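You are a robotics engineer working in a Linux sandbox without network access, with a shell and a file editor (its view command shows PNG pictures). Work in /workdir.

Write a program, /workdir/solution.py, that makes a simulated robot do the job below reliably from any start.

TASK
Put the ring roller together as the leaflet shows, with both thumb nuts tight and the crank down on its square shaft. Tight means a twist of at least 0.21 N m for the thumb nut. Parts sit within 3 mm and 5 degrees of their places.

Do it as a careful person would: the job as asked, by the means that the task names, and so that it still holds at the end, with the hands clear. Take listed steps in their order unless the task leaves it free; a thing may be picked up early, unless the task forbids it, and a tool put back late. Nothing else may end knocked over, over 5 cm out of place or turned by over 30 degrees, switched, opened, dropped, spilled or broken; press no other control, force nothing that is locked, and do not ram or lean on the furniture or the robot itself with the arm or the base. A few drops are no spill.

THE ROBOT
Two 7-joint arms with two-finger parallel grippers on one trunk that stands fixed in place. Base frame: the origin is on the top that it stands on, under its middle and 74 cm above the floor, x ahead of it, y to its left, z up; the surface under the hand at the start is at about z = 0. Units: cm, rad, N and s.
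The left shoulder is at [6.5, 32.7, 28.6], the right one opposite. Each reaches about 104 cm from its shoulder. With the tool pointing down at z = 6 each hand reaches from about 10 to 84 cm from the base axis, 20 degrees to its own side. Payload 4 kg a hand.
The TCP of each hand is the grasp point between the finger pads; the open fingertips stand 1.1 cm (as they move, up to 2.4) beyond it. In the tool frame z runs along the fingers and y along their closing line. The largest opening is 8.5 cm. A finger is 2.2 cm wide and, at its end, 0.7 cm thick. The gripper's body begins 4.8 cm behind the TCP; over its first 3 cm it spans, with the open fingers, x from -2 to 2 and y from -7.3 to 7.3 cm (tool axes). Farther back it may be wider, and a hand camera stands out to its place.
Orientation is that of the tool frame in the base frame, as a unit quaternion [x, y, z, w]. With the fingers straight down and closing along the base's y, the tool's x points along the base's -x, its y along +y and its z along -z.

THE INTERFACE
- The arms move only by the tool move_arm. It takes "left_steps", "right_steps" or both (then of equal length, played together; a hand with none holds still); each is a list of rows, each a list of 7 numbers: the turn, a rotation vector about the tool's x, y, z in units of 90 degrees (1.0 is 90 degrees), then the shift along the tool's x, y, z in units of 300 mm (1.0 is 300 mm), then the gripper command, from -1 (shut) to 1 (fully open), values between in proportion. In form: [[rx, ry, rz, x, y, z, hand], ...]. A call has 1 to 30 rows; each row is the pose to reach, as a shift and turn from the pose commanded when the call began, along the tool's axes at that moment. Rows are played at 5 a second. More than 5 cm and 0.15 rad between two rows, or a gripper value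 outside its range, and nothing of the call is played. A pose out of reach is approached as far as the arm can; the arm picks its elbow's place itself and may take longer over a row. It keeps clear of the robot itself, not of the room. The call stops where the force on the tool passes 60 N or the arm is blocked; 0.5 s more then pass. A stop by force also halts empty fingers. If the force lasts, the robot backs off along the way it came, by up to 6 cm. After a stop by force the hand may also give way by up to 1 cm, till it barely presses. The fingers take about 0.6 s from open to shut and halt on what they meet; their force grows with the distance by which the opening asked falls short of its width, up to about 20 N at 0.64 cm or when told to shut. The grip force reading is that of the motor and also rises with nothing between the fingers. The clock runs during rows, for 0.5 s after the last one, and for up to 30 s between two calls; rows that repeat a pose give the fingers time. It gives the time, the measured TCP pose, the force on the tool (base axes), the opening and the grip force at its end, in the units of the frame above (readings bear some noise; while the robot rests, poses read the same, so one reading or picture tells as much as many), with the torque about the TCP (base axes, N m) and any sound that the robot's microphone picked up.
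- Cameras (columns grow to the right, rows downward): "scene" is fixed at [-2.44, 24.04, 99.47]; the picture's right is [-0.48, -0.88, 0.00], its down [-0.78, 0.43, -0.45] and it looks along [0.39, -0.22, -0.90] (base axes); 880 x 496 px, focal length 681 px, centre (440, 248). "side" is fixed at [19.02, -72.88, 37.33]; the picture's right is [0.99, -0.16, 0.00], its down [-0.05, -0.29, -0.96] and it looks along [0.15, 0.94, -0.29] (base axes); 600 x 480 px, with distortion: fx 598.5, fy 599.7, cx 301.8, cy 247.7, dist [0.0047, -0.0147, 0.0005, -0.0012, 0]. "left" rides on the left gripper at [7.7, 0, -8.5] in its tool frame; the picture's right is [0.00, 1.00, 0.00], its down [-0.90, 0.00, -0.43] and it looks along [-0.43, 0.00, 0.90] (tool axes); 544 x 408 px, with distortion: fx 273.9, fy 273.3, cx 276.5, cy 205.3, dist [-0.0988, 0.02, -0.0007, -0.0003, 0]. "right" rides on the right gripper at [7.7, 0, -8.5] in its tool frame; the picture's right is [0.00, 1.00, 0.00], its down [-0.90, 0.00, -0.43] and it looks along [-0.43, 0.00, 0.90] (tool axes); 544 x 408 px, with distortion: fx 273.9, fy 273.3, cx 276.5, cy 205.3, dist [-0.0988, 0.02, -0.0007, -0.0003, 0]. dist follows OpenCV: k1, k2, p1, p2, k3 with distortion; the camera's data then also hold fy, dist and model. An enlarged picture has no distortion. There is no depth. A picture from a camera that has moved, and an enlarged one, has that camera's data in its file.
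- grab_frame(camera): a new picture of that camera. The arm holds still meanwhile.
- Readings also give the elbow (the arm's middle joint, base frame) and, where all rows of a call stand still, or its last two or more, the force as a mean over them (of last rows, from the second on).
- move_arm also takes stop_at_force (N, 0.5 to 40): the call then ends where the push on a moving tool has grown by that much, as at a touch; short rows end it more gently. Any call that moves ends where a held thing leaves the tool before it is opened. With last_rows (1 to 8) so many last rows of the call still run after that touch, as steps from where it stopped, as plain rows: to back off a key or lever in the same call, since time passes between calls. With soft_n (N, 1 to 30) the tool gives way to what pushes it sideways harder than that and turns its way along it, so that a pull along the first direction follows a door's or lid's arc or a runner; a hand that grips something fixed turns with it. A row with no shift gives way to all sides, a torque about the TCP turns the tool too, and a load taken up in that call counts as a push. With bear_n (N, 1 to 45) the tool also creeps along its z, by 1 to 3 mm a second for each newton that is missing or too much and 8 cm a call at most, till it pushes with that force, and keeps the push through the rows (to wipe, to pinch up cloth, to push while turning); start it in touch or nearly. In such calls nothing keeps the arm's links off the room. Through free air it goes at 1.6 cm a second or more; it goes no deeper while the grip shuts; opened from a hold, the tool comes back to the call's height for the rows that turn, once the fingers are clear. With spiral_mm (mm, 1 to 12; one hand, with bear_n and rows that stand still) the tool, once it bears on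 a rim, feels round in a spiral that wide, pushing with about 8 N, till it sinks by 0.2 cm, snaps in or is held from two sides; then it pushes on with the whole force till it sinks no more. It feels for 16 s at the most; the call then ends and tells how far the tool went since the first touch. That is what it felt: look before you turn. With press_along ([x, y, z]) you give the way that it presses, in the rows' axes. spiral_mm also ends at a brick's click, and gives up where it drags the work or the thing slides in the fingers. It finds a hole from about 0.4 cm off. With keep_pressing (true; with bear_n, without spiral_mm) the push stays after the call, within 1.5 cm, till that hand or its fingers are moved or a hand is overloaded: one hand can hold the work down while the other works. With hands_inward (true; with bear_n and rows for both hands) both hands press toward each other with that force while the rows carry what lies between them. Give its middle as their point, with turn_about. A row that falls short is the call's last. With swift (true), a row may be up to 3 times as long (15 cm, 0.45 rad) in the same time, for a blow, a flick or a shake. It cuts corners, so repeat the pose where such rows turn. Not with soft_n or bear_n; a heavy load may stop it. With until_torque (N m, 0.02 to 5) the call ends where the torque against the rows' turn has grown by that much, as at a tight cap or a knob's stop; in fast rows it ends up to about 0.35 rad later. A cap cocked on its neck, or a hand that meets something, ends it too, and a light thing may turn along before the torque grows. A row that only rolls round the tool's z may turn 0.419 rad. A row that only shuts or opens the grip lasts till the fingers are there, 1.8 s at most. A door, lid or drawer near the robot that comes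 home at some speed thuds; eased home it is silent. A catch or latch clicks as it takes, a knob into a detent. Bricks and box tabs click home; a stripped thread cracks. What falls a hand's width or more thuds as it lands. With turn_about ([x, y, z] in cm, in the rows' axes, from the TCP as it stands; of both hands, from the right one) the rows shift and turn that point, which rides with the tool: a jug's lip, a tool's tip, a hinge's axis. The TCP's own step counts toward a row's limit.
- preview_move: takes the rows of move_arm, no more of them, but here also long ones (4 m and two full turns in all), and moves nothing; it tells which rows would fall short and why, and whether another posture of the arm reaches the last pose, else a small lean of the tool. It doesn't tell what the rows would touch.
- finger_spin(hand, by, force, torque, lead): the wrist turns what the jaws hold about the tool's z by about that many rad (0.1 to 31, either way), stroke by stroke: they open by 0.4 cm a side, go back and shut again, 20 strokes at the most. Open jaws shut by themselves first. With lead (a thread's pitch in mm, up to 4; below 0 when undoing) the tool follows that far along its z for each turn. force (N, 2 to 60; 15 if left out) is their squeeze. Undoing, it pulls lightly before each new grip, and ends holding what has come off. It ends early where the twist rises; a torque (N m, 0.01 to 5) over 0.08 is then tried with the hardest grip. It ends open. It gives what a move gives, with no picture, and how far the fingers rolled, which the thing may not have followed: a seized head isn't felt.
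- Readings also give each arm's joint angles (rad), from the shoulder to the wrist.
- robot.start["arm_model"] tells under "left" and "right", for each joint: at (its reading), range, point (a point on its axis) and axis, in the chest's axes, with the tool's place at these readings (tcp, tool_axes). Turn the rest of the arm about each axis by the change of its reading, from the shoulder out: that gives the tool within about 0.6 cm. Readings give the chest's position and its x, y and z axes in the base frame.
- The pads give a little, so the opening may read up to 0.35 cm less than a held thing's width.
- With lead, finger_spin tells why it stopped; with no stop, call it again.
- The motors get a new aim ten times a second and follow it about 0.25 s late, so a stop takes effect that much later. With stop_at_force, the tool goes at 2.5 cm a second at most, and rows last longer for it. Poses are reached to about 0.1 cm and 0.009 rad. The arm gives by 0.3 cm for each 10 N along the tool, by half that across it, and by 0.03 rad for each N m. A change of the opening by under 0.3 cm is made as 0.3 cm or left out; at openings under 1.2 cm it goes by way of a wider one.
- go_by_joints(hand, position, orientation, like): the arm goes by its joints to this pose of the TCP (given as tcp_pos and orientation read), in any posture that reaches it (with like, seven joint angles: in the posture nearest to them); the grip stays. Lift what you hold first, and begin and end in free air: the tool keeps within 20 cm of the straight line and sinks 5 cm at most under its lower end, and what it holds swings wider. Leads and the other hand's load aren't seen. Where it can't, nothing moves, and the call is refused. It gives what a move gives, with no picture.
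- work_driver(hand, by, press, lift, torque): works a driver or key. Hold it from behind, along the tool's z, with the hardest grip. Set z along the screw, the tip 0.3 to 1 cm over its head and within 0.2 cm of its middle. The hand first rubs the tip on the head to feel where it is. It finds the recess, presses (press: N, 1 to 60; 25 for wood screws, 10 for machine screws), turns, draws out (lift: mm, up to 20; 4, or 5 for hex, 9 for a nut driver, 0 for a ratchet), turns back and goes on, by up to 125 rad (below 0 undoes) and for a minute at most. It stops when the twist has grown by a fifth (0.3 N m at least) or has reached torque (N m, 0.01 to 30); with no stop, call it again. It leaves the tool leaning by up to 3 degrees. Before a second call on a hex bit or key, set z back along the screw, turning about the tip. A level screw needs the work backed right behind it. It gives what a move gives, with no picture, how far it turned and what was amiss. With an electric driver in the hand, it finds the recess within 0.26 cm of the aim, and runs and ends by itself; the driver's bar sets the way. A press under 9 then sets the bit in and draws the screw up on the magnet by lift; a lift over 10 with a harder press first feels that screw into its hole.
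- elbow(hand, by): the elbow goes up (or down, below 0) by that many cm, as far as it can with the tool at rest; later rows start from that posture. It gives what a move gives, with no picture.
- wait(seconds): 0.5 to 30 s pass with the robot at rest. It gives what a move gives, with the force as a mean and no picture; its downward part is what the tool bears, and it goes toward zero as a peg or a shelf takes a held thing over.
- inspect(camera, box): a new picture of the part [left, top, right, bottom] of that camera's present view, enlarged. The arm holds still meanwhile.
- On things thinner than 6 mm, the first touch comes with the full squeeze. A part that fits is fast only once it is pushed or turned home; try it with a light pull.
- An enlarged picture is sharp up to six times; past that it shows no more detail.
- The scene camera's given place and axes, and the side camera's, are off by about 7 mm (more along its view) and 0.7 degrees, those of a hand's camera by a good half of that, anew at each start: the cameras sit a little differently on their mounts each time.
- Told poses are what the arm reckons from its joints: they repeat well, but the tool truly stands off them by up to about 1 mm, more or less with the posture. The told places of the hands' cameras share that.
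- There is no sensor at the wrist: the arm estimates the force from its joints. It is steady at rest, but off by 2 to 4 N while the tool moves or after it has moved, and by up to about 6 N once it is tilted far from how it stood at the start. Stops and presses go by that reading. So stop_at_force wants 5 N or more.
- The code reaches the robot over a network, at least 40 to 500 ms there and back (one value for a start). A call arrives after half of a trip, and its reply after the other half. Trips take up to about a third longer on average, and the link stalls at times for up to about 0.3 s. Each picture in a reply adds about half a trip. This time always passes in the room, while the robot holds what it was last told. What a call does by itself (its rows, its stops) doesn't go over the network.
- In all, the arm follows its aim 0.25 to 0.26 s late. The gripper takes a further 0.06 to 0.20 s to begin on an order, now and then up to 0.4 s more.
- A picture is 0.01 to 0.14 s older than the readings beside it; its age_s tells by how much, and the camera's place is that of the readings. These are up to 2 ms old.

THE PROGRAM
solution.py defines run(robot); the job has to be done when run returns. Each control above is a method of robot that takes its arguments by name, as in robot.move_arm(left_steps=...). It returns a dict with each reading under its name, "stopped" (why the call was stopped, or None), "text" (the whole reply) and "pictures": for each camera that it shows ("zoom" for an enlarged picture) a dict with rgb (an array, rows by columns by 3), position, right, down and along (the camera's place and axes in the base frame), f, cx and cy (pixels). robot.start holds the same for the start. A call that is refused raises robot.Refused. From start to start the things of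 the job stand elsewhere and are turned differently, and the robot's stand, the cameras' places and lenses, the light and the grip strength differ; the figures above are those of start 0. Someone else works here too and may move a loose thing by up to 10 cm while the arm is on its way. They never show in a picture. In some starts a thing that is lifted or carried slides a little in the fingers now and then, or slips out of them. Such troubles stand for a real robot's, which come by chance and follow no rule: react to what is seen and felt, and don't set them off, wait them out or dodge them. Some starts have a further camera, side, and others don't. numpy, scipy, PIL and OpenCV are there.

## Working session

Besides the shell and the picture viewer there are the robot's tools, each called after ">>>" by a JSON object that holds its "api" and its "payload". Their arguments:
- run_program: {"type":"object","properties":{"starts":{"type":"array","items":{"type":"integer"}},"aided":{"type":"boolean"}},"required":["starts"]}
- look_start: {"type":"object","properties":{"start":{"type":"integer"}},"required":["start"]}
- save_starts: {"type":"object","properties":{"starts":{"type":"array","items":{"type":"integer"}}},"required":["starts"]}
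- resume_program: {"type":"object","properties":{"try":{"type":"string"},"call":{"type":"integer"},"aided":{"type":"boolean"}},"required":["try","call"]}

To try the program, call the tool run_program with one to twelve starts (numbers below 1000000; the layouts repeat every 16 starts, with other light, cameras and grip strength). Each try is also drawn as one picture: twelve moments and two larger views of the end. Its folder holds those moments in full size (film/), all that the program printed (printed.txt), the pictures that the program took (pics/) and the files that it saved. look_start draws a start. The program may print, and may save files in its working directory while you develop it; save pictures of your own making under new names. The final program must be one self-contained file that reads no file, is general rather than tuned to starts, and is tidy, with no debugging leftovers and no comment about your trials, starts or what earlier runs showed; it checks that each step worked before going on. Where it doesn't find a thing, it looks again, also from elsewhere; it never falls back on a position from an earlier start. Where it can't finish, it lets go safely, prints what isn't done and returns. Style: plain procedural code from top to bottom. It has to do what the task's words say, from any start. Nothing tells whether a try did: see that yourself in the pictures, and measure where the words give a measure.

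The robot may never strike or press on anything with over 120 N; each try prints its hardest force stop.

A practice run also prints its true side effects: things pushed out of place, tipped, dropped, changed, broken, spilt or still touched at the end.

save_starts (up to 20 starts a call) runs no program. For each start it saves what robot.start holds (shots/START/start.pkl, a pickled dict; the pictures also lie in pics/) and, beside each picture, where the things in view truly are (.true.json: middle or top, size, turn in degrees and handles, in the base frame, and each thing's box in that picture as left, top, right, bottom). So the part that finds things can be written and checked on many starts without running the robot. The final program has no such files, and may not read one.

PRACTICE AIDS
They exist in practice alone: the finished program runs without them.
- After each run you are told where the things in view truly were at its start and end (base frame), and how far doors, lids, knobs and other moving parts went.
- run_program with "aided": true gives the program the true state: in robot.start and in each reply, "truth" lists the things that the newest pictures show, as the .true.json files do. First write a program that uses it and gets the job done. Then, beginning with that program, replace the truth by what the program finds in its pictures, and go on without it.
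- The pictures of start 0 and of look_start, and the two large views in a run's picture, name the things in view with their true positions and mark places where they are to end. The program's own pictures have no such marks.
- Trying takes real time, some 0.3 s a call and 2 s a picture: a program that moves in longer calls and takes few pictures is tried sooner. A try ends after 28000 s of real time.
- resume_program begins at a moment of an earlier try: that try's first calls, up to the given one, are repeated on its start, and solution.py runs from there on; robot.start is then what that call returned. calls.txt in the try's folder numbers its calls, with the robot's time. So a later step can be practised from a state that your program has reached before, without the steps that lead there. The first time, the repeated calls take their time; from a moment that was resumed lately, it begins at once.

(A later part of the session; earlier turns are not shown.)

```bash
cd /workdir; ls; ls dev src; cat dev/cfg.json; wc -l src/*.py; cat dev/build.sh
```

```text
dev
mont.py
pics
runs
shots
solution.py
src
start0
truth_table.py
v
dev:
__pycache__
build.sh
cfg.json
cls.py
colstat.py
dims.py
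dims1.py
dims2.py
dims3.py
dims4.py
hook.py
leaf.py
leaf2.py
lg
lib.py
m0.py
mk_worlds.py
odd
rect.py
replay.py
src_before_tidy
sub.py
t_align.py
t_c2.py
t_c3.py
t_crank.py
t_drop.py
t_dry.py
t_flip.py
t_hand.py
t_logic.py
t_nut.py
t_nut2.py
t_plan.py
t_q.py
t_r.py
t_s1.py
t_scene.py
t_search.py
t_thick.py
t_tr.py
t_v.py
tools.py
worlds.pkl
x_joints.py
x_survey.py
x_zooms.py

src:
00_header.py
10_frames.py
20_shapes.py
21_things.py
22_robot.py
30_views.py
40_fit.py
50_find.py
60_motion.py
70_survey.py
80_plan.py
90_steps.py
{"quick":1,"drop":0.7}
   20 src/00_header.py
   50 src/10_frames.py
   67 src/20_shapes.py
   68 src/21_things.py
   64 src/22_robot.py
  112 src/30_views.py
  204 src/40_fit.py
  177 src/50_find.py
  195 src/60_motion.py
  189 src/70_survey.py
  173 src/80_plan.py
  376 src/90_steps.py
 1695 total
#!/bin/bash
# build.sh -> solution.py (final); build.sh dev [extra.py] -> with the dev hook appended
cd /workdir
cat src/*.py > dev/lib.py
if [ "$1" = dev ]; then cat dev/lib.py dev/hook.py $2 > solution.py; elif [ "$1" = final ]; then cp dev/lib.py solution.py; fi
```

```bash
cd /workdir; cat src/80_plan.py
```

```text
# ---------------------------------------------------------------- choosing a grasp

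ALL_ROUND = tuple(range(0, 360, 15))
HOVER = pose((0, 0, -7))
LETTING_GO = 0.9
ROOMS = (dict(margin=1.2, slack=2.0, cost=0.0), dict(margin=0.6, slack=1.4, cost=0.7),
         dict(margin=0.2, slack=0.9, cost=2.0))
HOLDS = dict(bush=(2.0, [(2.1, 1.3, 0), (2.1, 0.35, 2)]), roller=(5.0, [(1.5, 1.3, 0), (1.5, 0.8, 0.5)]),
             drive=(5.0, [(3.3, 1.3, 0), (3.3, 0.7, 0.3)]), nut=(3.0, [(0.95, 0.75, 0), (1.1, 0.25, 1)]))


def grips(point, width, reach, yaws, pitches, cost=0.0, roll=0, aside=0.0):
    """Grasps with the pads' middle line on this point of a part, or aside of it, and the tips that far beyond it."""
    return [dict(tool=pose(point) @ turn("x", roll) @ turn("z", yaw) @ DOWN @ turn("y", pitch)
                 @ pose((-aside * np.sign(pitch), 0, reach - fingertip(width))), width=width, cost=cost)
            for yaw, pitch in product(yaws, pitches)]


def upper_side(thing):
    """For a round part that lies on its side, the direction about its axis that points up; else None."""
    up = thing["place"][2, :3]
    return np.degrees(np.arctan2(up[1], up[0])) if thing["kind"] in ROUND_PARTS and abs(up[2]) < 0.95 else None


def round_grasps(thing):
    """The ways of holding a round part: across it, by its two ends if it lies, and askew so as to turn it over."""
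    name, side = thing["kind"], upper_side(thing)
    width, holds = HOLDS[name]
    if side is not None:
        yaws, pitches = (side, side + 180), range(-135, 136, 15)
        length = thing["shape"]["corners"][:, 2].max()
        grasps = grips((0, 0, length / 2), length, 0.5, (0, 180), ALL_ROUND, 4, 90) if length < 5 else []
        grasps += grips((0, 0, 2.1), width, 0.45, yaws, (-45, 45), 1, aside=0.55) if name == "bush" else []
    elif tilt(thing["place"]) > 90:
        yaws, pitches = ALL_ROUND, (-150, -135, 180)
        grasps = grips((0, 0, 0.8), width, 0.2, yaws, (-135, 135), aside=0.5) if name == "nut" else []
    else:
        yaws, pitches, grasps = ALL_ROUND, (-15, 0, 15, 30, 45), []
    return grasps + [grasp for height, reach, cost in holds
                     for grasp in grips((0, 0, height), width, reach, yaws, pitches, cost)]


def grasps_for(thing):
    """The ways of holding a part: the tool's place in the part's frame, the width held, and a cost."""
    if thing["kind"] == "bridge":
        return (grips((3, 0, 0.5), 3.2, 0.35, (0, 180), [0]) + grips((4.2, 0, 0.5), 3.2, 0.35, (0, 180), [0], 2)
                + grips((3.6, 0, 0.7), 3.2, 0.15, (0, 180), (-20, 20), 2)
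                + [grasp for y in (-3, 3) for grasp in grips((0, y, 0.5), 3.0, 0.35, (90, 270), [0], 4)])
    if thing["kind"] == "crank":
        return ([grasp for x, reach, yaw in product((3, 4, 5, 6, 7), (1.2, 0.7, 0.4), (0, 180))
                 for grasp in grips((x, 0, 2.8), 1.75, reach, [yaw], range(-30, 31, 15),
                                    abs(x - 4.5) / 2 + 1.2 - reach + yaw / 120)]
                + [grasp for x, roll in product((3, 4.5, 6), (-90, 90))
                   for grasp in grips((x, 0, 2.8), 0.76, 0.7, (0, 180), (-20, 0, 20), 1 + abs(x - 4.5) / 2, roll)]
                + [grasp for reach in (1.2, 0.35)
                   for grasp in grips((10.05, 0, 6), 2.28, reach, (90, 270), (-60, -45, -30, 30, 45, 60), 6.2 - reach)])
    return round_grasps(thing)


def room_maps(world, things):
    return height_map(things, [room["margin"] for room in ROOMS], feet(world))


def room_at(maps, place, width, widest):
    """A cost for how little room the hand has at this place, and the opening that it has room for."""
    for heights, room in zip(maps, ROOMS):
        opened = min(width + min(room["slack"], widest), OPEN)
        if all(sunk(heights, place, hand_points(each)) < -0.08 for each in (opened, width + 0.5)):
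            return room["cost"], opened
    return np.inf, None


def hardship(world, hand, places):
    """A cost for having the tool at and over these places: strain, lean, and likeness to places it failed to reach."""
    costs = np.max([strain(world, hand, each) for each in (places, places @ HOVER, raised(places, 9))], axis=0)
    lean = np.degrees(np.arccos(np.clip(-places[:, 2, 2], -1, 1)))
    costs += lean / 22 + 5 * ramp(lean, 50, 80)
    for failed in (place for which, place in world["balked"] if which == hand):
        costs += 15 * ramp(-norm((places - failed)[:, :3] * (2, 2, 2, 0.1), axis=(1, 2)), -2.5, 0)
    return costs


def best_plan(world, thing, grasps, goals, hands=HANDS):
    """The cheapest hand, grasp and goal for taking a part to one of the goals (cost, place), or None."""
    tools = np.array([grasp["tool"] for grasp in grasps]).reshape(-1, 4, 4)
    starts, ends = thing["place"] @ tools, np.array([place for _, place in goals]).reshape(1, -1, 4, 4) @ tools[:, None]
    rows, columns = np.nonzero((starts[:, 2, 2, None] < -0.3) & (ends[..., 2, 2] < -0.3))
    if not len(rows):
        return None
    ends, goal_costs, costs = ends[rows, columns], np.array([cost for cost, _ in goals])[columns], []
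    for hand in hands:
        taking = hardship(world, hand, starts) + effort(world, hand, starts) + [grasp["cost"] for grasp in grasps]
        carrying = 0.3 * np.abs(joints(world, hand, ends) - joints(world, hand, starts)[rows]).max(1)
        costs.append(taking[rows] + carrying + hardship(world, hand, ends) + goal_costs)
    costs, maps = np.array(costs), room_maps(world, without(world["things"], thing))
    best, least, rooms = None, np.inf, {}
    for side, k in zip(*np.unravel_index(np.argsort(costs, axis=None), costs.shape)):
        if costs[side, k] >= least:
            break
        row, grasp = rows[k], grasps[rows[k]]
        if row not in rooms:
            rooms[row] = (0, OPEN) if thing is world["held"] else room_at(maps, starts[row], grasp["width"], OPEN)
            if rooms[row][1] and touches(thing["shape"], carried(grasp["tool"], hand_points(rooms[row][1])), 0.3):
                rooms[row] = (0 if thing is world["held"] else np.inf), None
        cost = costs[side, k] + rooms[row][0]
        if cost < least:
            cost += room_at(maps, ends[k], grasp["width"], LETTING_GO)[0]
        if cost < least:
            least = cost
            best = dict(cost=cost, hand=hands[side], grasp=grasp["tool"], width=grasp["width"], opening=rooms[row][1],
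                        goal=goals[columns[k]][1])
    return best


def stretch(world, hand, spots):
    """A cost for spots too near this hand's shoulder, or too far from it, for the tool to stand upright there."""
    distance = norm(spots - world["shoulder"][hand][:2], axis=-1)
    return 8 * (ramp(-distance, -31, -24) + ramp(distance, 62, 72))


def stance_costs(world, thing, stance, moves):
    """A cost for leaving a part in this stance after each of these moves: how hard it then is to stand it up."""
    if tilt(stance) < 45:
        return np.zeros(len(moves))
    maps, costs = room_maps(world, without(world["things"], thing)), [np.full(len(moves), 20)]
    for grasp in grasps_for(dict(thing, place=stance)):
        if max(grasp["tool"][2, 2], (stance @ grasp["tool"])[2, 2]) < -0.65:
            tools = moves @ stance @ grasp["tool"]
            rooms = [room_at(maps, tool, grasp["width"], OPEN)[0] for tool in tools]
            costs += [hardship(world, hand, tools) + rooms for hand in HANDS]
    return 15 + np.min(costs, axis=0)


def free_goals(world, thing):
    """Goals for setting a part down, upright if it can be, on bare table among the other things."""
    name = thing["kind"]
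    heights, = height_map(without(world["things"], thing), [thing["shape"]["radius"] + 2.5], feet(world))
    bounds = ConvexHull([middle_of(other)[:2] for other in world["things"] if other["kind"] != "leaflet"]
                        + list(carried(world["plate"], ring(21, 0))[:, :2])).equations
    spots = np.array(list(product(range(14, 54, 2), range(-60, 61, 2))))
    spots = spots[(spots @ bounds[:, :2].T + bounds[:, 2]).max(1) < 2]
    spots = spots[pick_pixels(heights, (spots - MAP_CORNER) / MAP_CELL) == 0]
    space = np.min([norm(spots - foot, axis=1) for foot in feet(world)], axis=0)
    posts = carried(world["plate"], (-3, 0, 0))[:2]
    costs = np.min([stretch(world, hand, spots) + stretch(world, hand, posts) for hand in HANDS], axis=0)
    costs += 3 * ramp(-space, -20, -10) + 3 * ramp(spots[:, 0], 42, 56)
    costs += norm(spots - middle_of(thing)[:2], axis=1) / 25
    moves = []
    while len(spots) and len(moves) < 48:
        spot = spots[costs.argmin()]
        moves += [(costs.min(), pose((*spot, 0)) @ turn("z", yaw)) for yaw in ALL_ROUND[::2]]
        far = norm(spots - spot, axis=1) > 10
        spots, costs = spots[far], costs[far]
    if not moves:
        return []
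    costs, moves = map(np.array, zip(*moves))
    spins = ALL_ROUND[::3] if tilt(thing["place"]) > 162 else [-(upper_side(thing) or 0)]
    stances = [stance for stance, _ in KINDS[name]["stances"]]
    stances = [(0, stance, spins) for stance in stances[:1] + (stances[2:] if name == "crank" else stances[1:2])]
    stances.append((12, resting(name, pose(rotation=thing["place"][:3, :3])), [0]))
    goals = []
    for extra, stance, spins in stances:
        totals = extra + costs + stance_costs(world, thing, stance, moves)
        goals += [goal for spin in spins for goal in zip(totals, moves @ stance @ turn("z", spin))]
    return goals


def covers(thing, shape, place):
    """Whether a thing stands over any of this shape at this place."""
    heights, = height_map([thing], [0.2])
    return sunk(heights, place, shape["marks"][:, :3]) > 0.3
```

```bash
cd /workdir; cat src/90_steps.py
```

```text
# ---------------------------------------------------------------- handling parts

AS_TAKEN = (0.01, 0.015, 0.015, 0.15, 0.08, 0.12)
PIVOTED = (0.02, 0.2, 0.04, 0.8, 0.1, 0.8)
WRENCHED = (0.15, 0.2, 0.15, 1.0, 0.15, 1.0)


def known(world, thing):
    return any(thing is other for other in world["things"])


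def reach_for(world, thing, plan):
    """Takes the open hand to where it hovers over its grasp on a part; False if it doesn't get there."""
    hand, tool = plan["hand"], thing["place"] @ plan["grasp"]
    set_grip(world, hand, plan["opening"])
    if travel(world, hand, tool @ HOVER):
        return True
    world["balked"].append((hand, tool))
    return False


def close_on(world, thing, plan):
    """Goes in on a part from where the hand hovers and grips it; False, with the hand drawn back, if it isn't there."""
    hand, tool = plan["hand"], thing["place"] @ plan["grasp"]
    set_grip(world, hand, plan["opening"])
    if move(world, hand, [tool @ HOVER, tool], stop_at_force=12):
        grip(world, hand, 0)
        if abs(opening(world, hand) - plan["width"] + 0.1) < 0.4:
            world["things"], world["held"] = without(world["things"], thing), dict(thing, **plan)
            return True
        grip(world, hand, plan["opening"])
    else:
        world["balked"].append((hand, tool))
    move(world, hand, [tool_place(world, hand) @ HOVER], 3)
    return False


def pick(world, thing, planner):
    """Takes hold of a part as the planner says, after a close look at it; one that isn't there is forgotten."""
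    plan = planner(thing)
    for _ in range(4):
        if not plan:
            return False
        hand, hover = plan["hand"], thing["place"] @ plan["grasp"] @ HOVER
        if not reach_for(world, thing, plan):
            plan = planner(thing)
            continue
        notice(world, look(world, hand, middle_of(thing), thing["shape"]["radius"] + 3), thing)
        if not known(world, thing):
            notice(world, look(world, hand))
            return False
        plan = planner(thing)
        if plan and plan["hand"] == hand:
            change = untwist(inv(hover) @ thing["place"] @ plan["grasp"] @ HOVER)
            if norm(change[:3]) < 0.3 and norm(change[3:]) < 2.5:
                taken = close_on(world, thing, plan)
                world["things"] = without(world["things"], thing)
                return taken
    return False


def still_held(world):
    """Whether the fingers, given time to shut, still have the part between them."""
    held = world["held"]
    grip(world, held["hand"], 0)
    if opening(world, held["hand"]) < 0.5 * held["width"]:
        let_go(world)
    return world["held"] is not None


def held_place(world):
    return tool_place(world, world["held"]["hand"]) @ inv(world["held"]["grasp"])


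def measure_held(world):
    """Measures anew how the part sits in the fingers; False if it can't be made out."""
    held = world["held"]
    hand, name, shape = held["hand"], held["kind"], held["shape"]
    tool = tool_place(world, hand)
    view = look(world, hand, carried(held_place(world), shape["middle"]), shape["radius"] + 0.8)

    def tried(degrees, spread, stages):
        place = tool @ about((0, 0, 1.5), turn("y", degrees)) @ inv(held["grasp"])
        place = fit(view, shape, place, spread, stages, world["things"], tool[:3, :3])
        return sighting(view, name, place, world["things"])

    seen = tried(0, AS_TAKEN, FINE)
    for spread, degrees in product((PIVOTED, WRENCHED), (0, -20, 20, -45, 45)):
        slid = best_of([tried(degrees, spread, way + FINE[1:]) for way in (BY_PAINT, BY_EDGES)])
        seen = slid if slid["quality"] > seen["quality"] + 0.04 else seen
        if seen["quality"] > 0.68:
            break
    if seen["quality"] > FOUND:
        held["grasp"] = inv(seen["place"]) @ tool
    held["place"] = held_place(world)
    return seen["quality"] > FOUND


def carry(world, place):
    """Takes the held part over the things to a place in free air; False if it doesn't get there."""
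    held = world["held"]
    if travel(world, held["hand"], place @ held["grasp"]):
        return True
    if still_held(world):
        world["balked"].append((held["hand"], place @ held["grasp"]))
    return False


def let_go(world):
    """Opens the fingers a little and draws the hand back from the part."""
    held, world["held"] = world["held"], None
    grip(world, held["hand"], opening(world, held["hand"]) + LETTING_GO + 0.1)
    move(world, held["hand"], [tool_place(world, held["hand"]) @ HOVER], 3)


def set_down(world):
    """Puts the held part on a free piece of the table."""
    for _ in range(3):
        held = world["held"]
        if not held:
            return
        held["place"] = held_place(world)
        grasp = dict(tool=held["grasp"], width=held["width"], cost=0)
        plan = best_plan(world, held, [grasp], free_goals(world, held), [held["hand"]])
        if plan and carry(world, raised(plan["goal"], 3)):
            measure_held(world)
            move(world, held["hand"], [raised(plan["goal"], 2) @ held["grasp"]], stop_at_force=8)
            break
    if world["held"]:
        height = carried(held_place(world), held["shape"]["corners"])[:, 2].min()
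        move(world, held["hand"], [raised(tool_place(world, held["hand"]), -height)], stop_at_force=8)
        thing = dict(held, place=held_place(world))
        let_go(world)
        world["things"].append(thing)
        notice(world, look(world, held["hand"], middle_of(thing), thing["shape"]["radius"] + 4), thing)


def set_aside(world, thing):
    """Moves a part to where it is out of the way and easy to take; False if no hand can."""
    def planner(thing):
        return best_plan(world, thing, grasps_for(thing), free_goals(world, thing))

    if not planner(thing):
        return False
    if pick(world, thing, planner):
        set_down(world)
    return True


# ---------------------------------------------------------------- putting it together

STEPS = (*(("bush", pose((*at, PLATE_TOP))) for at in POSTS),
         *(("roller", pose((*at, 2.3))) for at in POSTS),
         ("drive", pose((*SHAFT, 0.5))),
         ("bridge", pose((-3, 0, 5.5))),
         *(("nut", pose((*at, 6.5))) for at in POSTS),
         ("crank", pose((*SHAFT, 6.55)) @ turn("z", -90)))
ENTRY = dict(bush=5.45, roller=5.15, drive=1.5, bridge=3.9, nut=0.95, crank=2.9)
CRANK_SAG = about((0, 0, 0.5), turn("y", 3.5))
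THREAD_LEAD = 0.15
STROKE = 3.8
TORQUES = (0.42, 0.38, 0.34, 0.3, 0.27, 0.25)


def seat_goals(world, name, seat):
    """The places at which a part would be on its seat, with a cost for those that leave the crank to be turned."""
    place = world["plate"] @ seat
    if name == "bridge":
        return [(0, place)]
    if name == "crank":
        square = (heading(inv(place) @ seated(world, "drive")["place"]) + 45) % 90 - 45
        return [(3 * (yaw != 0), place @ turn("z", square + yaw)) for yaw in (0, 90, 180, 270)]
    return [(1.5 * (name == "drive" and yaw % 90 != 0), place @ turn("z", yaw)) for yaw in ALL_ROUND]


def read_square(world, crank):
    """Finds out how the drive roller's square stands: from the crank if that is on it, else by a look."""
    drive = seated(world, "drive")
    seen, top = crank, carried(drive["place"], (0, 0, 8))
    if offset(drive["place"], crank["place"])[0] > 1:
        hand = look_from_above(world, top, 22) or "scene"
        seen = measure(look(world, hand, top, 3), "drive", drive["place"], (0.005, 0.005, 0.5, 0.3, 0.3, 0.1),
                       without(world["things"], drive), [FINE])
    if seen["quality"] > FOUND:
        drive["place"] = drive["place"] @ turn("z", heading(inv(drive["place"]) @ seen["place"]))


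def plate_shift(world, hand, part):
    """How far the plate seems off its place to this hand's camera, which is how far the arm is off here."""
    view = look(world, hand)
    others = without(world["things"], seated(world, "plate"), part) + [part]
    place = fit(view, SHAPES["plate"], world["plate"], (0.0003, 0.0003, 0.001, 0.1, 0.1, 0.01), FINE, others)
    return place @ inv(world["plate"]) if sighting(view, "plate", place, others)["quality"] > FOUND else pose()


def offset(goal, place):
    """How far a part is beside its goal, how far above it, and by how many degrees it leans."""
    error = inv(goal) @ place
    return norm(error[:2, 3]), error[2, 3], tilt(error)


def lower_onto_seat(world):
    """Lines the held part up over its seat and lowers it till it is down, or a nut till it is on its stud."""
    held = world["held"]
    hand, name = held["hand"], held["kind"]
    entry, rest = ENTRY[name], ENTRY[name] * (name == "nut")
    for _ in range(3):
        if not carry(world, raised(held["goal"], entry + 2)) or not measure_held(world):
            return False
        goal = held["seat"] = plate_shift(world, hand, held) @ held["goal"]
        tool = goal @ held["grasp"]
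        if room_at(room_maps(world, world["things"]), raised(tool, rest + 0.1), held["width"], LETTING_GO)[1] is None:
            return False
        move(world, hand, [raised(tool, entry + 0.4)], stop_at_force=10)
        move(world, hand, [raised(tool, rest - 0.1)], stop_at_force=10)
        for feeling in (False, True):
            if feeling:
                now = tool_place(world, hand)
                move(world, hand, [now], bear_n=15, spiral_mm=3, press_along=(-now[2, :3]).tolist())
            if not still_held(world):
                return False
            measure_held(world)
            beside, above, lean = offset(goal, held["place"])
            if beside < 0.3 and above < rest + 0.22 and lean < 4:
                return True
            if beside > 0.4 or lean > 6 or name in ("nut", "crank"):
                break
        move(world, hand, [raised(tool_place(world, hand), max(entry + 1.5 - above, 1))], 2)
    return False


def stroke(world, hand, angle, advance=0.0):
    """Rolls the tool about its own axis by this many rad while it advances that far along it."""
    shares = np.linspace(0, 1, int(abs(angle) / 0.41) + 2)[1:]
    rows = [[0, 0, share * angle / (np.pi / 2), 0, 0, share * advance / 30, world["grip"][hand]] for share in shares]
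    world["reading"] = world["robot"].move_arm(**{hand + "_steps": rows})


def wind_wrist(world, hand, roll):
    stroke(world, hand, roll - joints(world, hand, tool_place(world, hand))[0, 5])


def run_down(world):
    """Turns the nut that was just set on its stud most of the way down, in long strokes; False if it is gone."""
    nut = world["held"]
    hand, wide = nut["hand"], nut["width"] + LETTING_GO
    grip(world, hand, wide)
    upright = turn("z", heading(tool_place(world, hand) @ DOWN)) @ DOWN
    move(world, hand, [pose(carried(nut["seat"], (0, 0, ENTRY["nut"] + 2.45))) @ upright])
    for _ in range(9):
        wind_wrist(world, hand, -STROKE / 2)
        grip(world, hand, 0)
        if abs(opening(world, hand) - nut["width"]) > 0.4:
            return False
        stroke(world, hand, STROKE, STROKE * THREAD_LEAD / (2 * np.pi))
        grip(world, hand, wide)
    wind_wrist(world, hand, -0.5)
    return True


def tighten(world):
    """Turns the nut between the fingers till it is tight, asking for less twist each time that they only slip."""
    hand = world["held"]["hand"]
    for torque in TORQUES:
        world["reading"] = world["robot"].finger_spin(hand=hand, by=13, lead=10 * THREAD_LEAD, torque=torque)
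        if "rose to the torque" in (world["reading"]["stopped"] or ""):
            return True
    return False


def confirm(world, part):
    """Looks, if need be from two places, whether a part that was let go is at its goal; notes it as seated or loose."""
    hand, name, shape, others = part["hand"], part["kind"], part["shape"], world["things"]
    sag = CRANK_SAG if name == "crank" else pose()
    part["place"], world["things"] = part["goal"], others + [part]
    for again in (False, True):
        if again:
            hand = look_from_above(world, middle_of(part), 28) or hand
        goal = plate_shift(world, hand, part) @ part["goal"]
        view = look(world, hand, middle_of(part), shape["radius"] + 1)
        seen = measure(view, name, goal @ sag, (0.02, 0.02, 0.3, 0.1, 0.1, 0.6), others, (FINE, BY_EDGES, BY_PAINT))
        beside, above, lean = offset(goal, seen["place"] @ inv(sag))
        if seen["quality"] > FOUND and beside < 0.3 and above < 0.28 and lean < 4:
            part.update(seen, place=part["goal"] @ turn("z", heading(inv(goal) @ seen["place"])), seated=True)
            return True
    world["things"] = others + [seen] * int(seen["quality"] > 0.6)
    notice(world, view)
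    return False


def fit_part(world, name, seat):
    """Finds a part of this kind, frees it, and puts it on the seat; False if that can't be done."""
    def planner(thing):
        grasps = [grasp for grasp in grasps_for(thing) if name != "nut" or grasp["tool"][2, 2] < -0.999]
        lying_crank = name == "crank" and tilt(thing["place"]) > 45
        return None if lying_crank else best_plan(world, thing, grasps, seat_goals(world, name, seat))

    goal = world["plate"] @ seat
    for _ in range(12):
        survey(world, PARTS)
        if not loose(world, name):
            return False
        thing = max(loose(world, name), key=lambda thing: thing["quality"] + covers(thing, thing["shape"], goal))
        if name == "crank":
            read_square(world, thing)
        others = sorted((other for kind in PARTS for other in without(loose(world, kind), thing)),
                        key=lambda other: norm(middle_of(other) - middle_of(thing)))
        in_the_way = [other for other in others if covers(other, thing["shape"], goal)
                      or middle_of(other)[2] > middle_of(thing)[2] and covers(other, thing["shape"], thing["place"])]
        near = [other for other in others if norm(middle_of(other) - middle_of(thing)) < other["shape"]["radius"] + 10]
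        if in_the_way or not planner(thing):
            if not any(set_aside(world, other) for other in in_the_way or [thing] + near):
                return False
        elif pick(world, thing, planner):
            part = world["held"]
            threaded = name == "nut" and offset(goal, part["place"])[0] < 0.3
            tight = name != "nut"
            if threaded or lower_onto_seat(world):
                tight = tight or (threaded or run_down(world)) and tighten(world)
                let_go(world)
            elif world["held"]:
                set_down(world)
                continue
            if confirm(world, part):
                world["undone"] += [] if tight else ["tighten a nut"]
                return True
    return False


def turn_crank(world):
    """Swings the seated crank round to where the leaflet shows it; False if that can't be done."""
    def angle_left():
        return heading(inv(seated(world, "crank")["place"]) @ world["plate"] @ STEPS[-1][1])

    for attempt in range(6):
        crank, angle = seated(world, "crank"), np.clip(angle_left(), -90, 90)
        arc = [crank["place"] @ turn("z", degrees) for degrees in np.linspace(0, angle, 13)]
        grasps = [grasp for grasp in grasps_for(crank) if grasp["tool"][2, 2] < -0.8]
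        plan = best_plan(world, crank, grasps, [(0, arc[-1])])
        if not plan or abs(angle) < 1.5 + 0.5 * attempt:
            break
        if reach_for(world, crank, plan) and close_on(world, crank, plan):
            part = world["held"]
            move(world, plan["hand"], [place @ plan["grasp"] for place in arc], stop_at_force=15)
            part["goal"] = crank["place"] @ turn("z", heading(inv(crank["place"]) @ held_place(world)))
            let_go(world)
            if not confirm(world, part) and not fit_part(world, *STEPS[-1]):
                world["undone"].insert(0, "fit a crank")
                return False
    return abs(angle_left()) < 5


def assemble(world):
    """Does the job step by step, and strikes each step off the list of what is undone."""
    clear_view(world)
    if not (find_bench(world) and calibrate(world)):
        return
    world["undone"].pop(0)
    survey(world, KINDS)
    for name, seat in STEPS:
        if not fit_part(world, name, seat):
            return
        world["undone"].pop(0)
    if turn_crank(world):
        world["undone"].pop(0)


def run(robot):
    world = wake(robot)
    world["undone"] = ["find the base plate"] + ["fit a " + name for name, _ in STEPS] + ["turn the crank as shown"]
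    for stage in (assemble, set_down, park_both):
        try:
            stage(world)
        except robot.Refused as refusal:
            print("The robot refused a call:", refusal)
    print("Not done: " + ", ".join(world["undone"]) if world["undone"] else "The ring roller is put together.")
```

```bash
cd /workdir; cat src/00_header.py src/10_frames.py src/20_shapes.py src/21_things.py src/22_robot.py src/30_views.py
```

```text
"""Puts the ring roller together: bushes, grooved rollers, drive roller, bridge, thumb nuts and crank.

Lengths are in cm, and a place is a 4 x 4 pose in the base frame. Every thing has a model made of convex
pieces, which is laid over the pictures to measure it and drawn into a height map to keep clear of it.
All that is known about the room and the robot is kept in one dict, called world.
"""
from contextlib import suppress
from functools import cache
from itertools import product

import cv2
import numpy as np
from numpy.linalg import inv, norm
from scipy.optimize import least_squares
from scipy.spatial import ConvexHull
from scipy.spatial.transform import Rotation

HANDS = ("left", "right")


# ---------------------------------------------------------------- poses

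def pose(position=(0, 0, 0), rotation=np.eye(3)):
    matrix = np.eye(4)
    matrix[:3, :3], matrix[:3, 3] = rotation, position
    return matrix


def turn(axis, degrees):
    return twist(np.r_[np.eye(3)["xyz".index(axis)] * np.radians(degrees), 0, 0, 0])


def twist(vector):
    """The pose given by a rotation vector followed by a shift."""
    return pose(vector[3:], cv2.Rodrigues(np.array(vector[:3], float))[0])


def untwist(matrix):
    return np.r_[Rotation.from_matrix(matrix[:3, :3]).as_rotvec(), matrix[:3, 3]]


def about(point, motion):
    """The same motion, but with its turn made about this point."""
    return pose(point) @ motion @ pose(np.negative(point))


def raised(matrix, height):
    return pose((0, 0, height)) @ matrix


def carried(matrix, points):
    return np.asarray(points) @ matrix[:3, :3].T + matrix[:3, 3]


def heading(matrix):
    return np.degrees(np.arctan2(matrix[1, 0], matrix[0, 0]))


def tilt(matrix):
    return np.degrees(np.arccos(np.clip(matrix[2, 2], -1, 1)))


def ramp(value, low, high):
    return np.clip((value - low) / (high - low), 0, 1)


def unit(vectors):
    return vectors / (norm(vectors, axis=-1, keepdims=True) + 1e-12)


# ---------------------------------------------------------------- shapes

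PAINTS = ("green", "steel", "dark", "bronze", "yellow", "red", "wood", "hole")


def edge_marks(start, end, first_normal, second_normal, spacing):
    """Points along an edge: place, direction, the normals of both faces, and the length each stands for."""
    length = norm(end - start)
    count = max(1, round(length / spacing))
    return [np.r_[start + (end - start) * (k + 0.5) / count, (end - start) / length, first_normal, second_normal,
                  length / count] for k in range(count)]


def solid(paint, corners, spacing=0.3):
    """A convex piece of a thing."""
    hull = ConvexHull(corners)
    normals = hull.equations[:, :3]
    marks = []
    for face, neighbours in enumerate(hull.neighbors):
        for corner, other in enumerate(neighbours):
            if other > face and normals[face] @ normals[other] < 0.9999:
                ends = hull.points[np.delete(hull.simplices[face], corner)]
                marks += edge_marks(*ends, normals[face], normals[other], spacing)
    middle = hull.points.mean(0)
    return dict(paint=paint, corners=hull.points[hull.vertices], marks=np.array(marks), middle=middle,
                radius=norm(hull.points - middle, axis=1).max(), planes=np.unique(hull.equations.round(5), axis=0))


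def ring(radius, z, x=0.0, y=0.0, sides=32):
    """A level polygon whose mean radius is the given one; four sides give a square of that half width."""
    angles = (np.arange(sides) + 0.5) * 2 * np.pi / sides
    radius *= np.sqrt(2) if sides == 4 else 2 / (1 + np.cos(np.pi / sides))
    return np.c_[x + radius * np.cos(angles), y + radius * np.sin(angles), np.full(sides, z)]


def lathe(paint, profile, x=0.0, y=0.0, sides=32):
    return solid(paint, np.vstack([ring(radius, z, x, y, sides) for radius, z in profile]))


def block(paint, xs, ys, zs, spacing=0.3):
    return solid(paint, list(product(xs, ys, zs)), spacing)


def model(solids, holes=(), blur=0.04):
    """A thing's shape: convex pieces, rims of holes as (corners, 1 if it opens upward else -1), and its edges' blur."""
    marks = [piece["marks"] for piece in solids]
    for corners, side in holes:
        facing = np.array([0.0, 0.0, side])
        marks.append(np.vstack([edge_marks(a, b, facing, facing, 0.2)
                                for a, b in zip(corners, np.roll(corners, 1, axis=0))]))
    paints = [PAINTS.index(piece["paint"]) for piece in solids] + [PAINTS.index("hole")] * len(holes)
    corners = np.vstack([piece["corners"] for piece in solids])
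    middle = (corners.min(0) + corners.max(0)) / 2
    return dict(solids=solids, holes=holes, marks=np.vstack(marks), corners=corners, middle=middle, blur=blur,
                paints=np.repeat(paints, [len(m) for m in marks]), radius=norm(corners - middle, axis=1).max())


def touches(shape, points, margin):
    """Whether any of these points, given in the shape's frame, lies in it or within the margin of it."""
    return any(((points @ piece["planes"][:, :3].T + piece["planes"][:, 3]).max(1) < margin).any()
               for piece in shape["solids"])


def middle_of(thing):
    return carried(thing["place"], thing["shape"]["middle"])


# ---------------------------------------------------------------- the things

PLATE_TOP = 2.0
POSTS = ((-3.0, 4.5), (-3.0, -4.5))
SHAFT = (3.4, 0.0)
BOLTS = tuple(product((-5.4, 5.4), (-9.4, 9.4)))
LEAFLET_LEAN = 0.49
ROUND_PARTS = ("bush", "roller", "drive", "nut")
PARTS = ROUND_PARTS + ("bridge", "crank")

SHAPES = dict(
    plate=model([block("green", (-7, 7), (-11, 11), (0, PLATE_TOP), 0.5)]
                + [lathe("steel", [(0.6, PLATE_TOP), (0.6, 6.35), (0.5, 6.5)], *at, 20) for at in POSTS]
                + [lathe("steel", [(0.5, 6.5), (0.5, 7.25), (0.4, 7.45)], *at, 20) for at in POSTS]
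                + [lathe("steel", [(1.0, PLATE_TOP), (1.0, 2.15), (0.6, 2.55)], *at, 20) for at in BOLTS],
                [(ring(0.84, PLATE_TOP, *SHAFT), 1)]),
    bush=model([lathe("bronze", [(1.45, 0), (1.45, 0.3)]), lathe("bronze", [(1.0, 0.3), (1.0, 3.25), (0.88, 3.5)])],
               [(ring(0.64, 3.5), 1), (ring(0.64, 0), -1)]),
    roller=model([lathe("steel", [(2.4, 0), (2.5, 0.1), (2.5, 0.6), (2.25, 0.68)]),
                  lathe("steel", [(2.25, 0.68), (2.25, 2.32)]),
                  lathe("steel", [(2.4, 3), (2.5, 2.9), (2.5, 2.4), (2.25, 2.32)])],
                 [(ring(1.08, 3), 1), (ring(1.08, 0), -1)], 0.07),
    drive=model([lathe("steel", [(0.65, 0), (0.8, 0.2), (0.8, 1.5)]), lathe("steel", [(1.2, 1.5), (1.2, 1.8)]),
                 lathe("steel", [(2.4, 1.8), (2.5, 1.9), (2.5, 4.7), (2.4, 4.8)]),
                 lathe("steel", [(0.8, 4.8), (0.8, 6.05)]),
                 lathe("steel", [(0.55, 6.05), (0.55, 8.55), (0.39, 8.9)], sides=4)], blur=0.07),
    bridge=model([block("yellow", (-1.5, 1.5), (-6.2, 6.2), (0, 1)), block("yellow", (1.45, 8.2), (-1.6, 1.6), (0, 1))],
                 [(ring(radius, z, x, y), 2 * z - 1) for z in (0, 1)
                  for radius, x, y in ((0.66, 0, 4.5), (0.66, 0, -4.5), (0.86, 6.4, 0))]),
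    nut=model([lathe("bronze", [(0.9, 0), (0.9, 0.4)]),
               lathe("bronze", [(1.44, 0.4), (1.5, 0.46), (1.5, 1.44), (1.44, 1.5)])],
              [(ring(0.53, 1.5), 1), (ring(0.62, 0), -1)]),
    crank=model([lathe("red", [(1.4, 0), (1.4, 3.2)]), block("red", (1, 11), (-0.87, 0.87), (2.42, 3.18)),
                 lathe("dark", [(0.57, 3.18), (1.12, 5.1), (1.15, 7.4), (0.86, 7.8)], 10.05)],
                [(ring(0.585, 3.2, sides=4), 1), (ring(0.585, 0, sides=4), -1)]),
    crank_rest=model([block("wood", (-7.5, 7.5), (-2.6, 2.6), (0, 1.2)), block("wood", (4.3, 6.7), (-2, 2), (1.2, 3.6)),
                      lathe("wood", [(0.38, 1.2), (0.38, 2.8)], -4.55, sides=12)]),
    roller_rest=model([block("wood", (-3.6, 3.6), (-3.6, 3.6), (0, 2.2))], [(ring(0.85, 2.2), 1)]),
    leaflet=model([solid("steel", [(x, y, z) for y in (-21.5, 21.5)
                                   for x, z in ((at, 0), (at, 1.9 * at), (at + 2, 1.9 * at + 3.8), (19.3, 0))], 9)
                   for at in range(0, 14, 2)]))


def resting(name, rotation):
    """The pose of a thing that lies on the table, turned like that, with its middle over the origin."""
    shape = SHAPES[name]
    middle = carried(rotation, shape["middle"])
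    return pose((-middle[0], -middle[1], -carried(rotation, shape["corners"])[:, 2].min())) @ rotation


def describe(name, paint, count, stances, spins=(0,)):
    """Stances are (rotation, degrees of heading after which it looks alike); spins are look-alike turns about z."""
    return dict(name=name, shape=SHAPES[name], paint=paint, count=count, spins=spins,
                stances=[(resting(name, rotation), period) for rotation, period in stances])


KINDS = {kind["name"]: kind for kind in (
    describe("plate", "green", 1, [(pose(), 180)], (0, 180)),
    describe("crank", "red", 1, [(turn("y", 14), 360), (pose(), 360), (turn("x", 91), 360), (turn("x", -91), 360)]),
    describe("bridge", "yellow", 1, [(pose(), 360)]),
    describe("crank_rest", "wood", 1, [(pose(), 180)], (0, 180)),
    describe("roller_rest", "wood", 1, [(pose(), 90)]),
    describe("bush", "bronze", 2, [(pose(), 1), (turn("y", 98.7), 360), (turn("y", 180), 1)]),
    describe("nut", "bronze", 2, [(pose(), 1), (turn("y", 90), 360), (turn("y", 180), 1)]),
    describe("drive", "steel", 1, [(pose(), 1), (turn("y", 90), 360), (turn("y", 46), 360)], (0, 22, 45, 67)),
    describe("roller", "steel", 2, [(pose(), 1), (turn("y", 90), 180)]))}


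# ---------------------------------------------------------------- the robot's own shape

UPPER_ARM, FOREARM, WRIST = 42.08, 31.44, 30.95
OPEN = 8.5
COLUMN = 5.0


def fingertip(width):
    """How far the fingertips stand beyond the TCP at this opening."""
    return np.sqrt(5.7 ** 2 - (width / 2 - 0.6) ** 2) - 3.28


def finger_boxes(width):
    """Boxes, as ranges of x, y and z in the tool frame, that fill the fingers at this opening."""
    half, tip = width / 2, fingertip(width)
    one = [((-1.1, 1.1), (half, half + 0.7), (tip - 3.7, tip)),
           ((-0.8, 0.8), (half, half + 1.25), (tip - 3.7, tip - 0.6)),
           ((-1.35, 1.35), (half + 0.3, half + 3.0), (tip - 5.5, tip - 3.7))]
    return one + [(xs, (-ys[1], -ys[0]), zs) for xs, ys, zs in one]


def body_boxes(width):
    span = 5.9 + 0.16 * width
    return [((-2, 2), (-4, 4), (-7.8, -4.7)), ((-2, 2), (-span, span), (-9.5, fingertip(width) - 7)),
            ((-5.4, 3.8), (-3.8, 3.8), (-13, -7.8)), ((3.8, 9.8), (-1.6, 1.6), (-12, -8.1)),
            ((-4.6, 7.8), (-4.6, 4.6), (-17, -13)), ((-4.6, 4.6), (-4.6, 4.6), (-35, -17))]


def box_points(boxes, spacing):
    """Points on the faces of these boxes."""
    clouds = []
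    for box in boxes:
        grid = np.array(list(product(*(np.linspace(low, high, int((high - low) / spacing) + 2) for low, high in box))))
        clouds.append(grid[((grid == grid.min(0)) | (grid == grid.max(0))).any(1)])
    return np.vstack(clouds)


@cache
def hand_points(width):
    return np.vstack([box_points(finger_boxes(width), 0.6), box_points(body_boxes(width), 1.2)])


def tool_place(world, hand):
    reading = world["reading"]
    return pose(reading[hand + "_tcp_pos"], Rotation.from_quat(reading[hand + "_orientation"]).as_matrix())


def opening(world, hand):
    return world["reading"][hand + "_gripper_width"]


def robot_balls(world, camera):
    """Balls (x, y, z, radius) that fill the robot, but for the hand that carries this camera."""
    limbs = [((0, 0, 0), (0, 0, 20), 4.5), ((2.5, 0, 5), (-10, 0, 5), 4.0)]
    for hand in HANDS:
        shoulder, tool = world["shoulder"][hand], tool_place(world, hand)
        elbow, wrist = world["reading"][hand + "_elbow"], carried(tool, (0, 0, -WRIST))
        limbs += [(shoulder * (1, 1, 0.1), shoulder, 5.0), (shoulder, elbow, 6.0)]
        if hand != camera:
            limbs += [(elbow, wrist, 6.0), (wrist, carried(tool, (0, 0, -2)), 6.0),
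                      (carried(tool, (4, 0, -15)), carried(tool, (8, 0, -10)), 4.5)]
    return np.vstack([np.c_[np.linspace(start, end, 12), np.full(12, radius)] for start, end, radius in limbs])


# ---------------------------------------------------------------- pictures

def camera_place(picture):
    axes = Rotation.from_matrix(np.c_[picture["right"], picture["down"], picture["along"]]).as_matrix()
    return pose(picture["position"], axes)


def lens_of(picture):
    return dict(f=picture["f"], centre=np.array([picture["cx"], picture["cy"]]), size=picture["rgb"].shape[1::-1])


def project(view, points):
    local = (points - view["place"][:3, 3]) @ view["place"][:3, :3]
    return view["centre"] + view["f"] * local[..., :2] / np.maximum(local[..., 2:], 0.5)


def depth(view, points):
    return (points - view["place"][:3, 3]) @ view["place"][:3, 2]


def on_level(view, pixel, height):
    """The point at this height that the pixel shows."""
    eye, ray = view["place"][:3, 3], view["place"][:3, :3] @ np.r_[(pixel - view["centre"]) / view["f"], 1]
    return eye + ray * (height - eye[2]) / min(ray[2], -0.05)


def pick_pixels(image, pixels, outside=0):
    """The image's values at these pixels, or the given value where they lie outside it."""
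    columns, rows = np.floor(pixels).astype(int).T
    inside = (columns >= 0) & (columns < image.shape[1]) & (rows >= 0) & (rows < image.shape[0])
    return np.where(inside, image[rows * inside, columns * inside], outside).T


def fill_hull(image, pixels, value):
    hull = cv2.convexHull((np.clip(pixels - 0.5, -20000, 20000) * 16).astype(np.int32))
    cv2.fillConvexPoly(image, hull, value, cv2.LINE_8, 4)


def grown(image, radius):
    size = 2 * round(radius) + 1
    return cv2.dilate(image, cv2.getStructuringElement(cv2.MORPH_ELLIPSE, (size, size)))


def painted(view, shape, place):
    """The thing drawn as this view would show it: one more than the number of the paint, or 0 beside it."""
    labels = np.zeros(view["size"][::-1], np.uint8)
    eye = carried(inv(place), view["place"][:3, 3])
    for piece in sorted(shape["solids"], key=lambda piece: norm(piece["middle"] - eye) + 3 * piece["radius"])[::-1]:
        corners = carried(place, piece["corners"])
        if depth(view, corners).max() > 1:
            fill_hull(labels, project(view, corners), PAINTS.index(piece["paint"]) + 1)
    for corners, side in shape["holes"]:
        if side * (eye[2] - corners[0, 2]) > 0:
            fill_hull(labels, project(view, carried(place, corners)), len(PAINTS))
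    return labels


def paint_maps(colour):
    """How well each pixel matches each paint, from its colour against that of the table."""
    redder, greener, lighter = np.moveaxis(colour, 2, 0)
    warmer = 0.45 * redder + 0.89 * greener
    green = ramp(0.4 * np.minimum(greener, 0) - redder, 0.08, 0.24)
    red = ramp(redder - 0.6 * np.maximum(greener, 0), 0.2, 0.5)
    rich, gold = ramp(greener, 0.28, 0.5), ramp(greener - 4 * redder, -0.15, 0.15)
    grey, black = ramp(-warmer, 0.04, 0.11), ramp(-lighter, 0.9, 1.3) * ramp(warmer, 0.08, -0.02)
    return dict(green=green, red=red, yellow=rich * gold * (1 - green), bronze=rich * (1 - gold) * (1 - red),
                wood=ramp(warmer, 0.07, 0.15) * ramp(redder, 0.04, 0.1) * (1 - rich) * (1 - red),
                steel=np.maximum(grey, black) * (1 - green),
                dark=np.maximum(grey * ramp(-lighter, -0.1, 0.4), black) * (1 - green))


def make_view(world, camera, picture):
    """A picture with its camera's true place, its paints, and masks of what the robot hides in it."""
    rgb = cv2.GaussianBlur(picture["rgb"].astype(np.float32), (0, 0), 0.8)
    told = camera_place(picture)
    view = dict(lens_of(picture), told=told, place=told @ world["mount_error"][camera], fingers=[],
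                blind=np.zeros(rgb.shape[:2], np.uint8), tones=np.dstack([-2 * np.diff(rgb, axis=2), rgb.mean(2)]))
    ball = np.vstack([np.roll(ring(1, 0, sides=8), shift, axis=1) for shift in range(3)])
    for *middle, radius in robot_balls(world, camera):
        if depth(view, np.array(middle)) > radius:
            fill_hull(view["blind"], project(view, middle + radius * ball), 1)
    view["covered"] = view["blind"].copy()
    if camera in HANDS:
        width = opening(world, camera)
        fingers = model([block("dark", *box, 9) for box in finger_boxes(width) + body_boxes(width)[:2]])
        view["fingers"] = [dict(shape=fingers, place=tool_place(world, camera))]
        view["covered"] |= grown(painted(view, fingers, tool_place(world, camera)), view["f"] / 50).astype(bool)
    logs = np.log(rgb + 4)
    colour = np.dstack([-np.diff(logs, axis=2), logs.mean(2)])
    if camera not in world["table_colour"]:
        table = project(view, np.array(list(product(range(12, 50), range(-55, 56), [0]))))
        columns, rows = table[pick_pixels(view["covered"], table, 1) == 0].astype(int).T
        samples = colour[rows, columns] if len(rows) > 200 else np.vstack(colour)
        world["table_colour"][camera] = np.median(samples, axis=0)
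    view["paints"] = paint_maps(colour - world["table_colour"][camera])
    return view


def look(world, camera, target=None, radius=None):
    """A new view from this camera: all it sees, or an enlarged one of the ball round the target."""
    carrier = tool_place(world, camera) if camera in HANDS else pose()
    lens = dict(world["lens"][camera], place=carrier @ world["mount"][camera] @ world["mount_error"][camera])
    size = np.array(lens["size"])
    low, high = np.zeros(2), size
    if target is not None:
        share = np.clip(2 * radius * lens["f"] / max(depth(lens, target), 1) / size[1], 0.17, 1)
        low = np.clip(project(lens, target) - share * size / 2, 0, (1 - share) * size)
        high = low + share * size
    reply = world["robot"].inspect(camera=camera, box=[int(value) for value in (*low, *high)])
    return make_view(world, camera, reply["pictures"]["zoom"])
```

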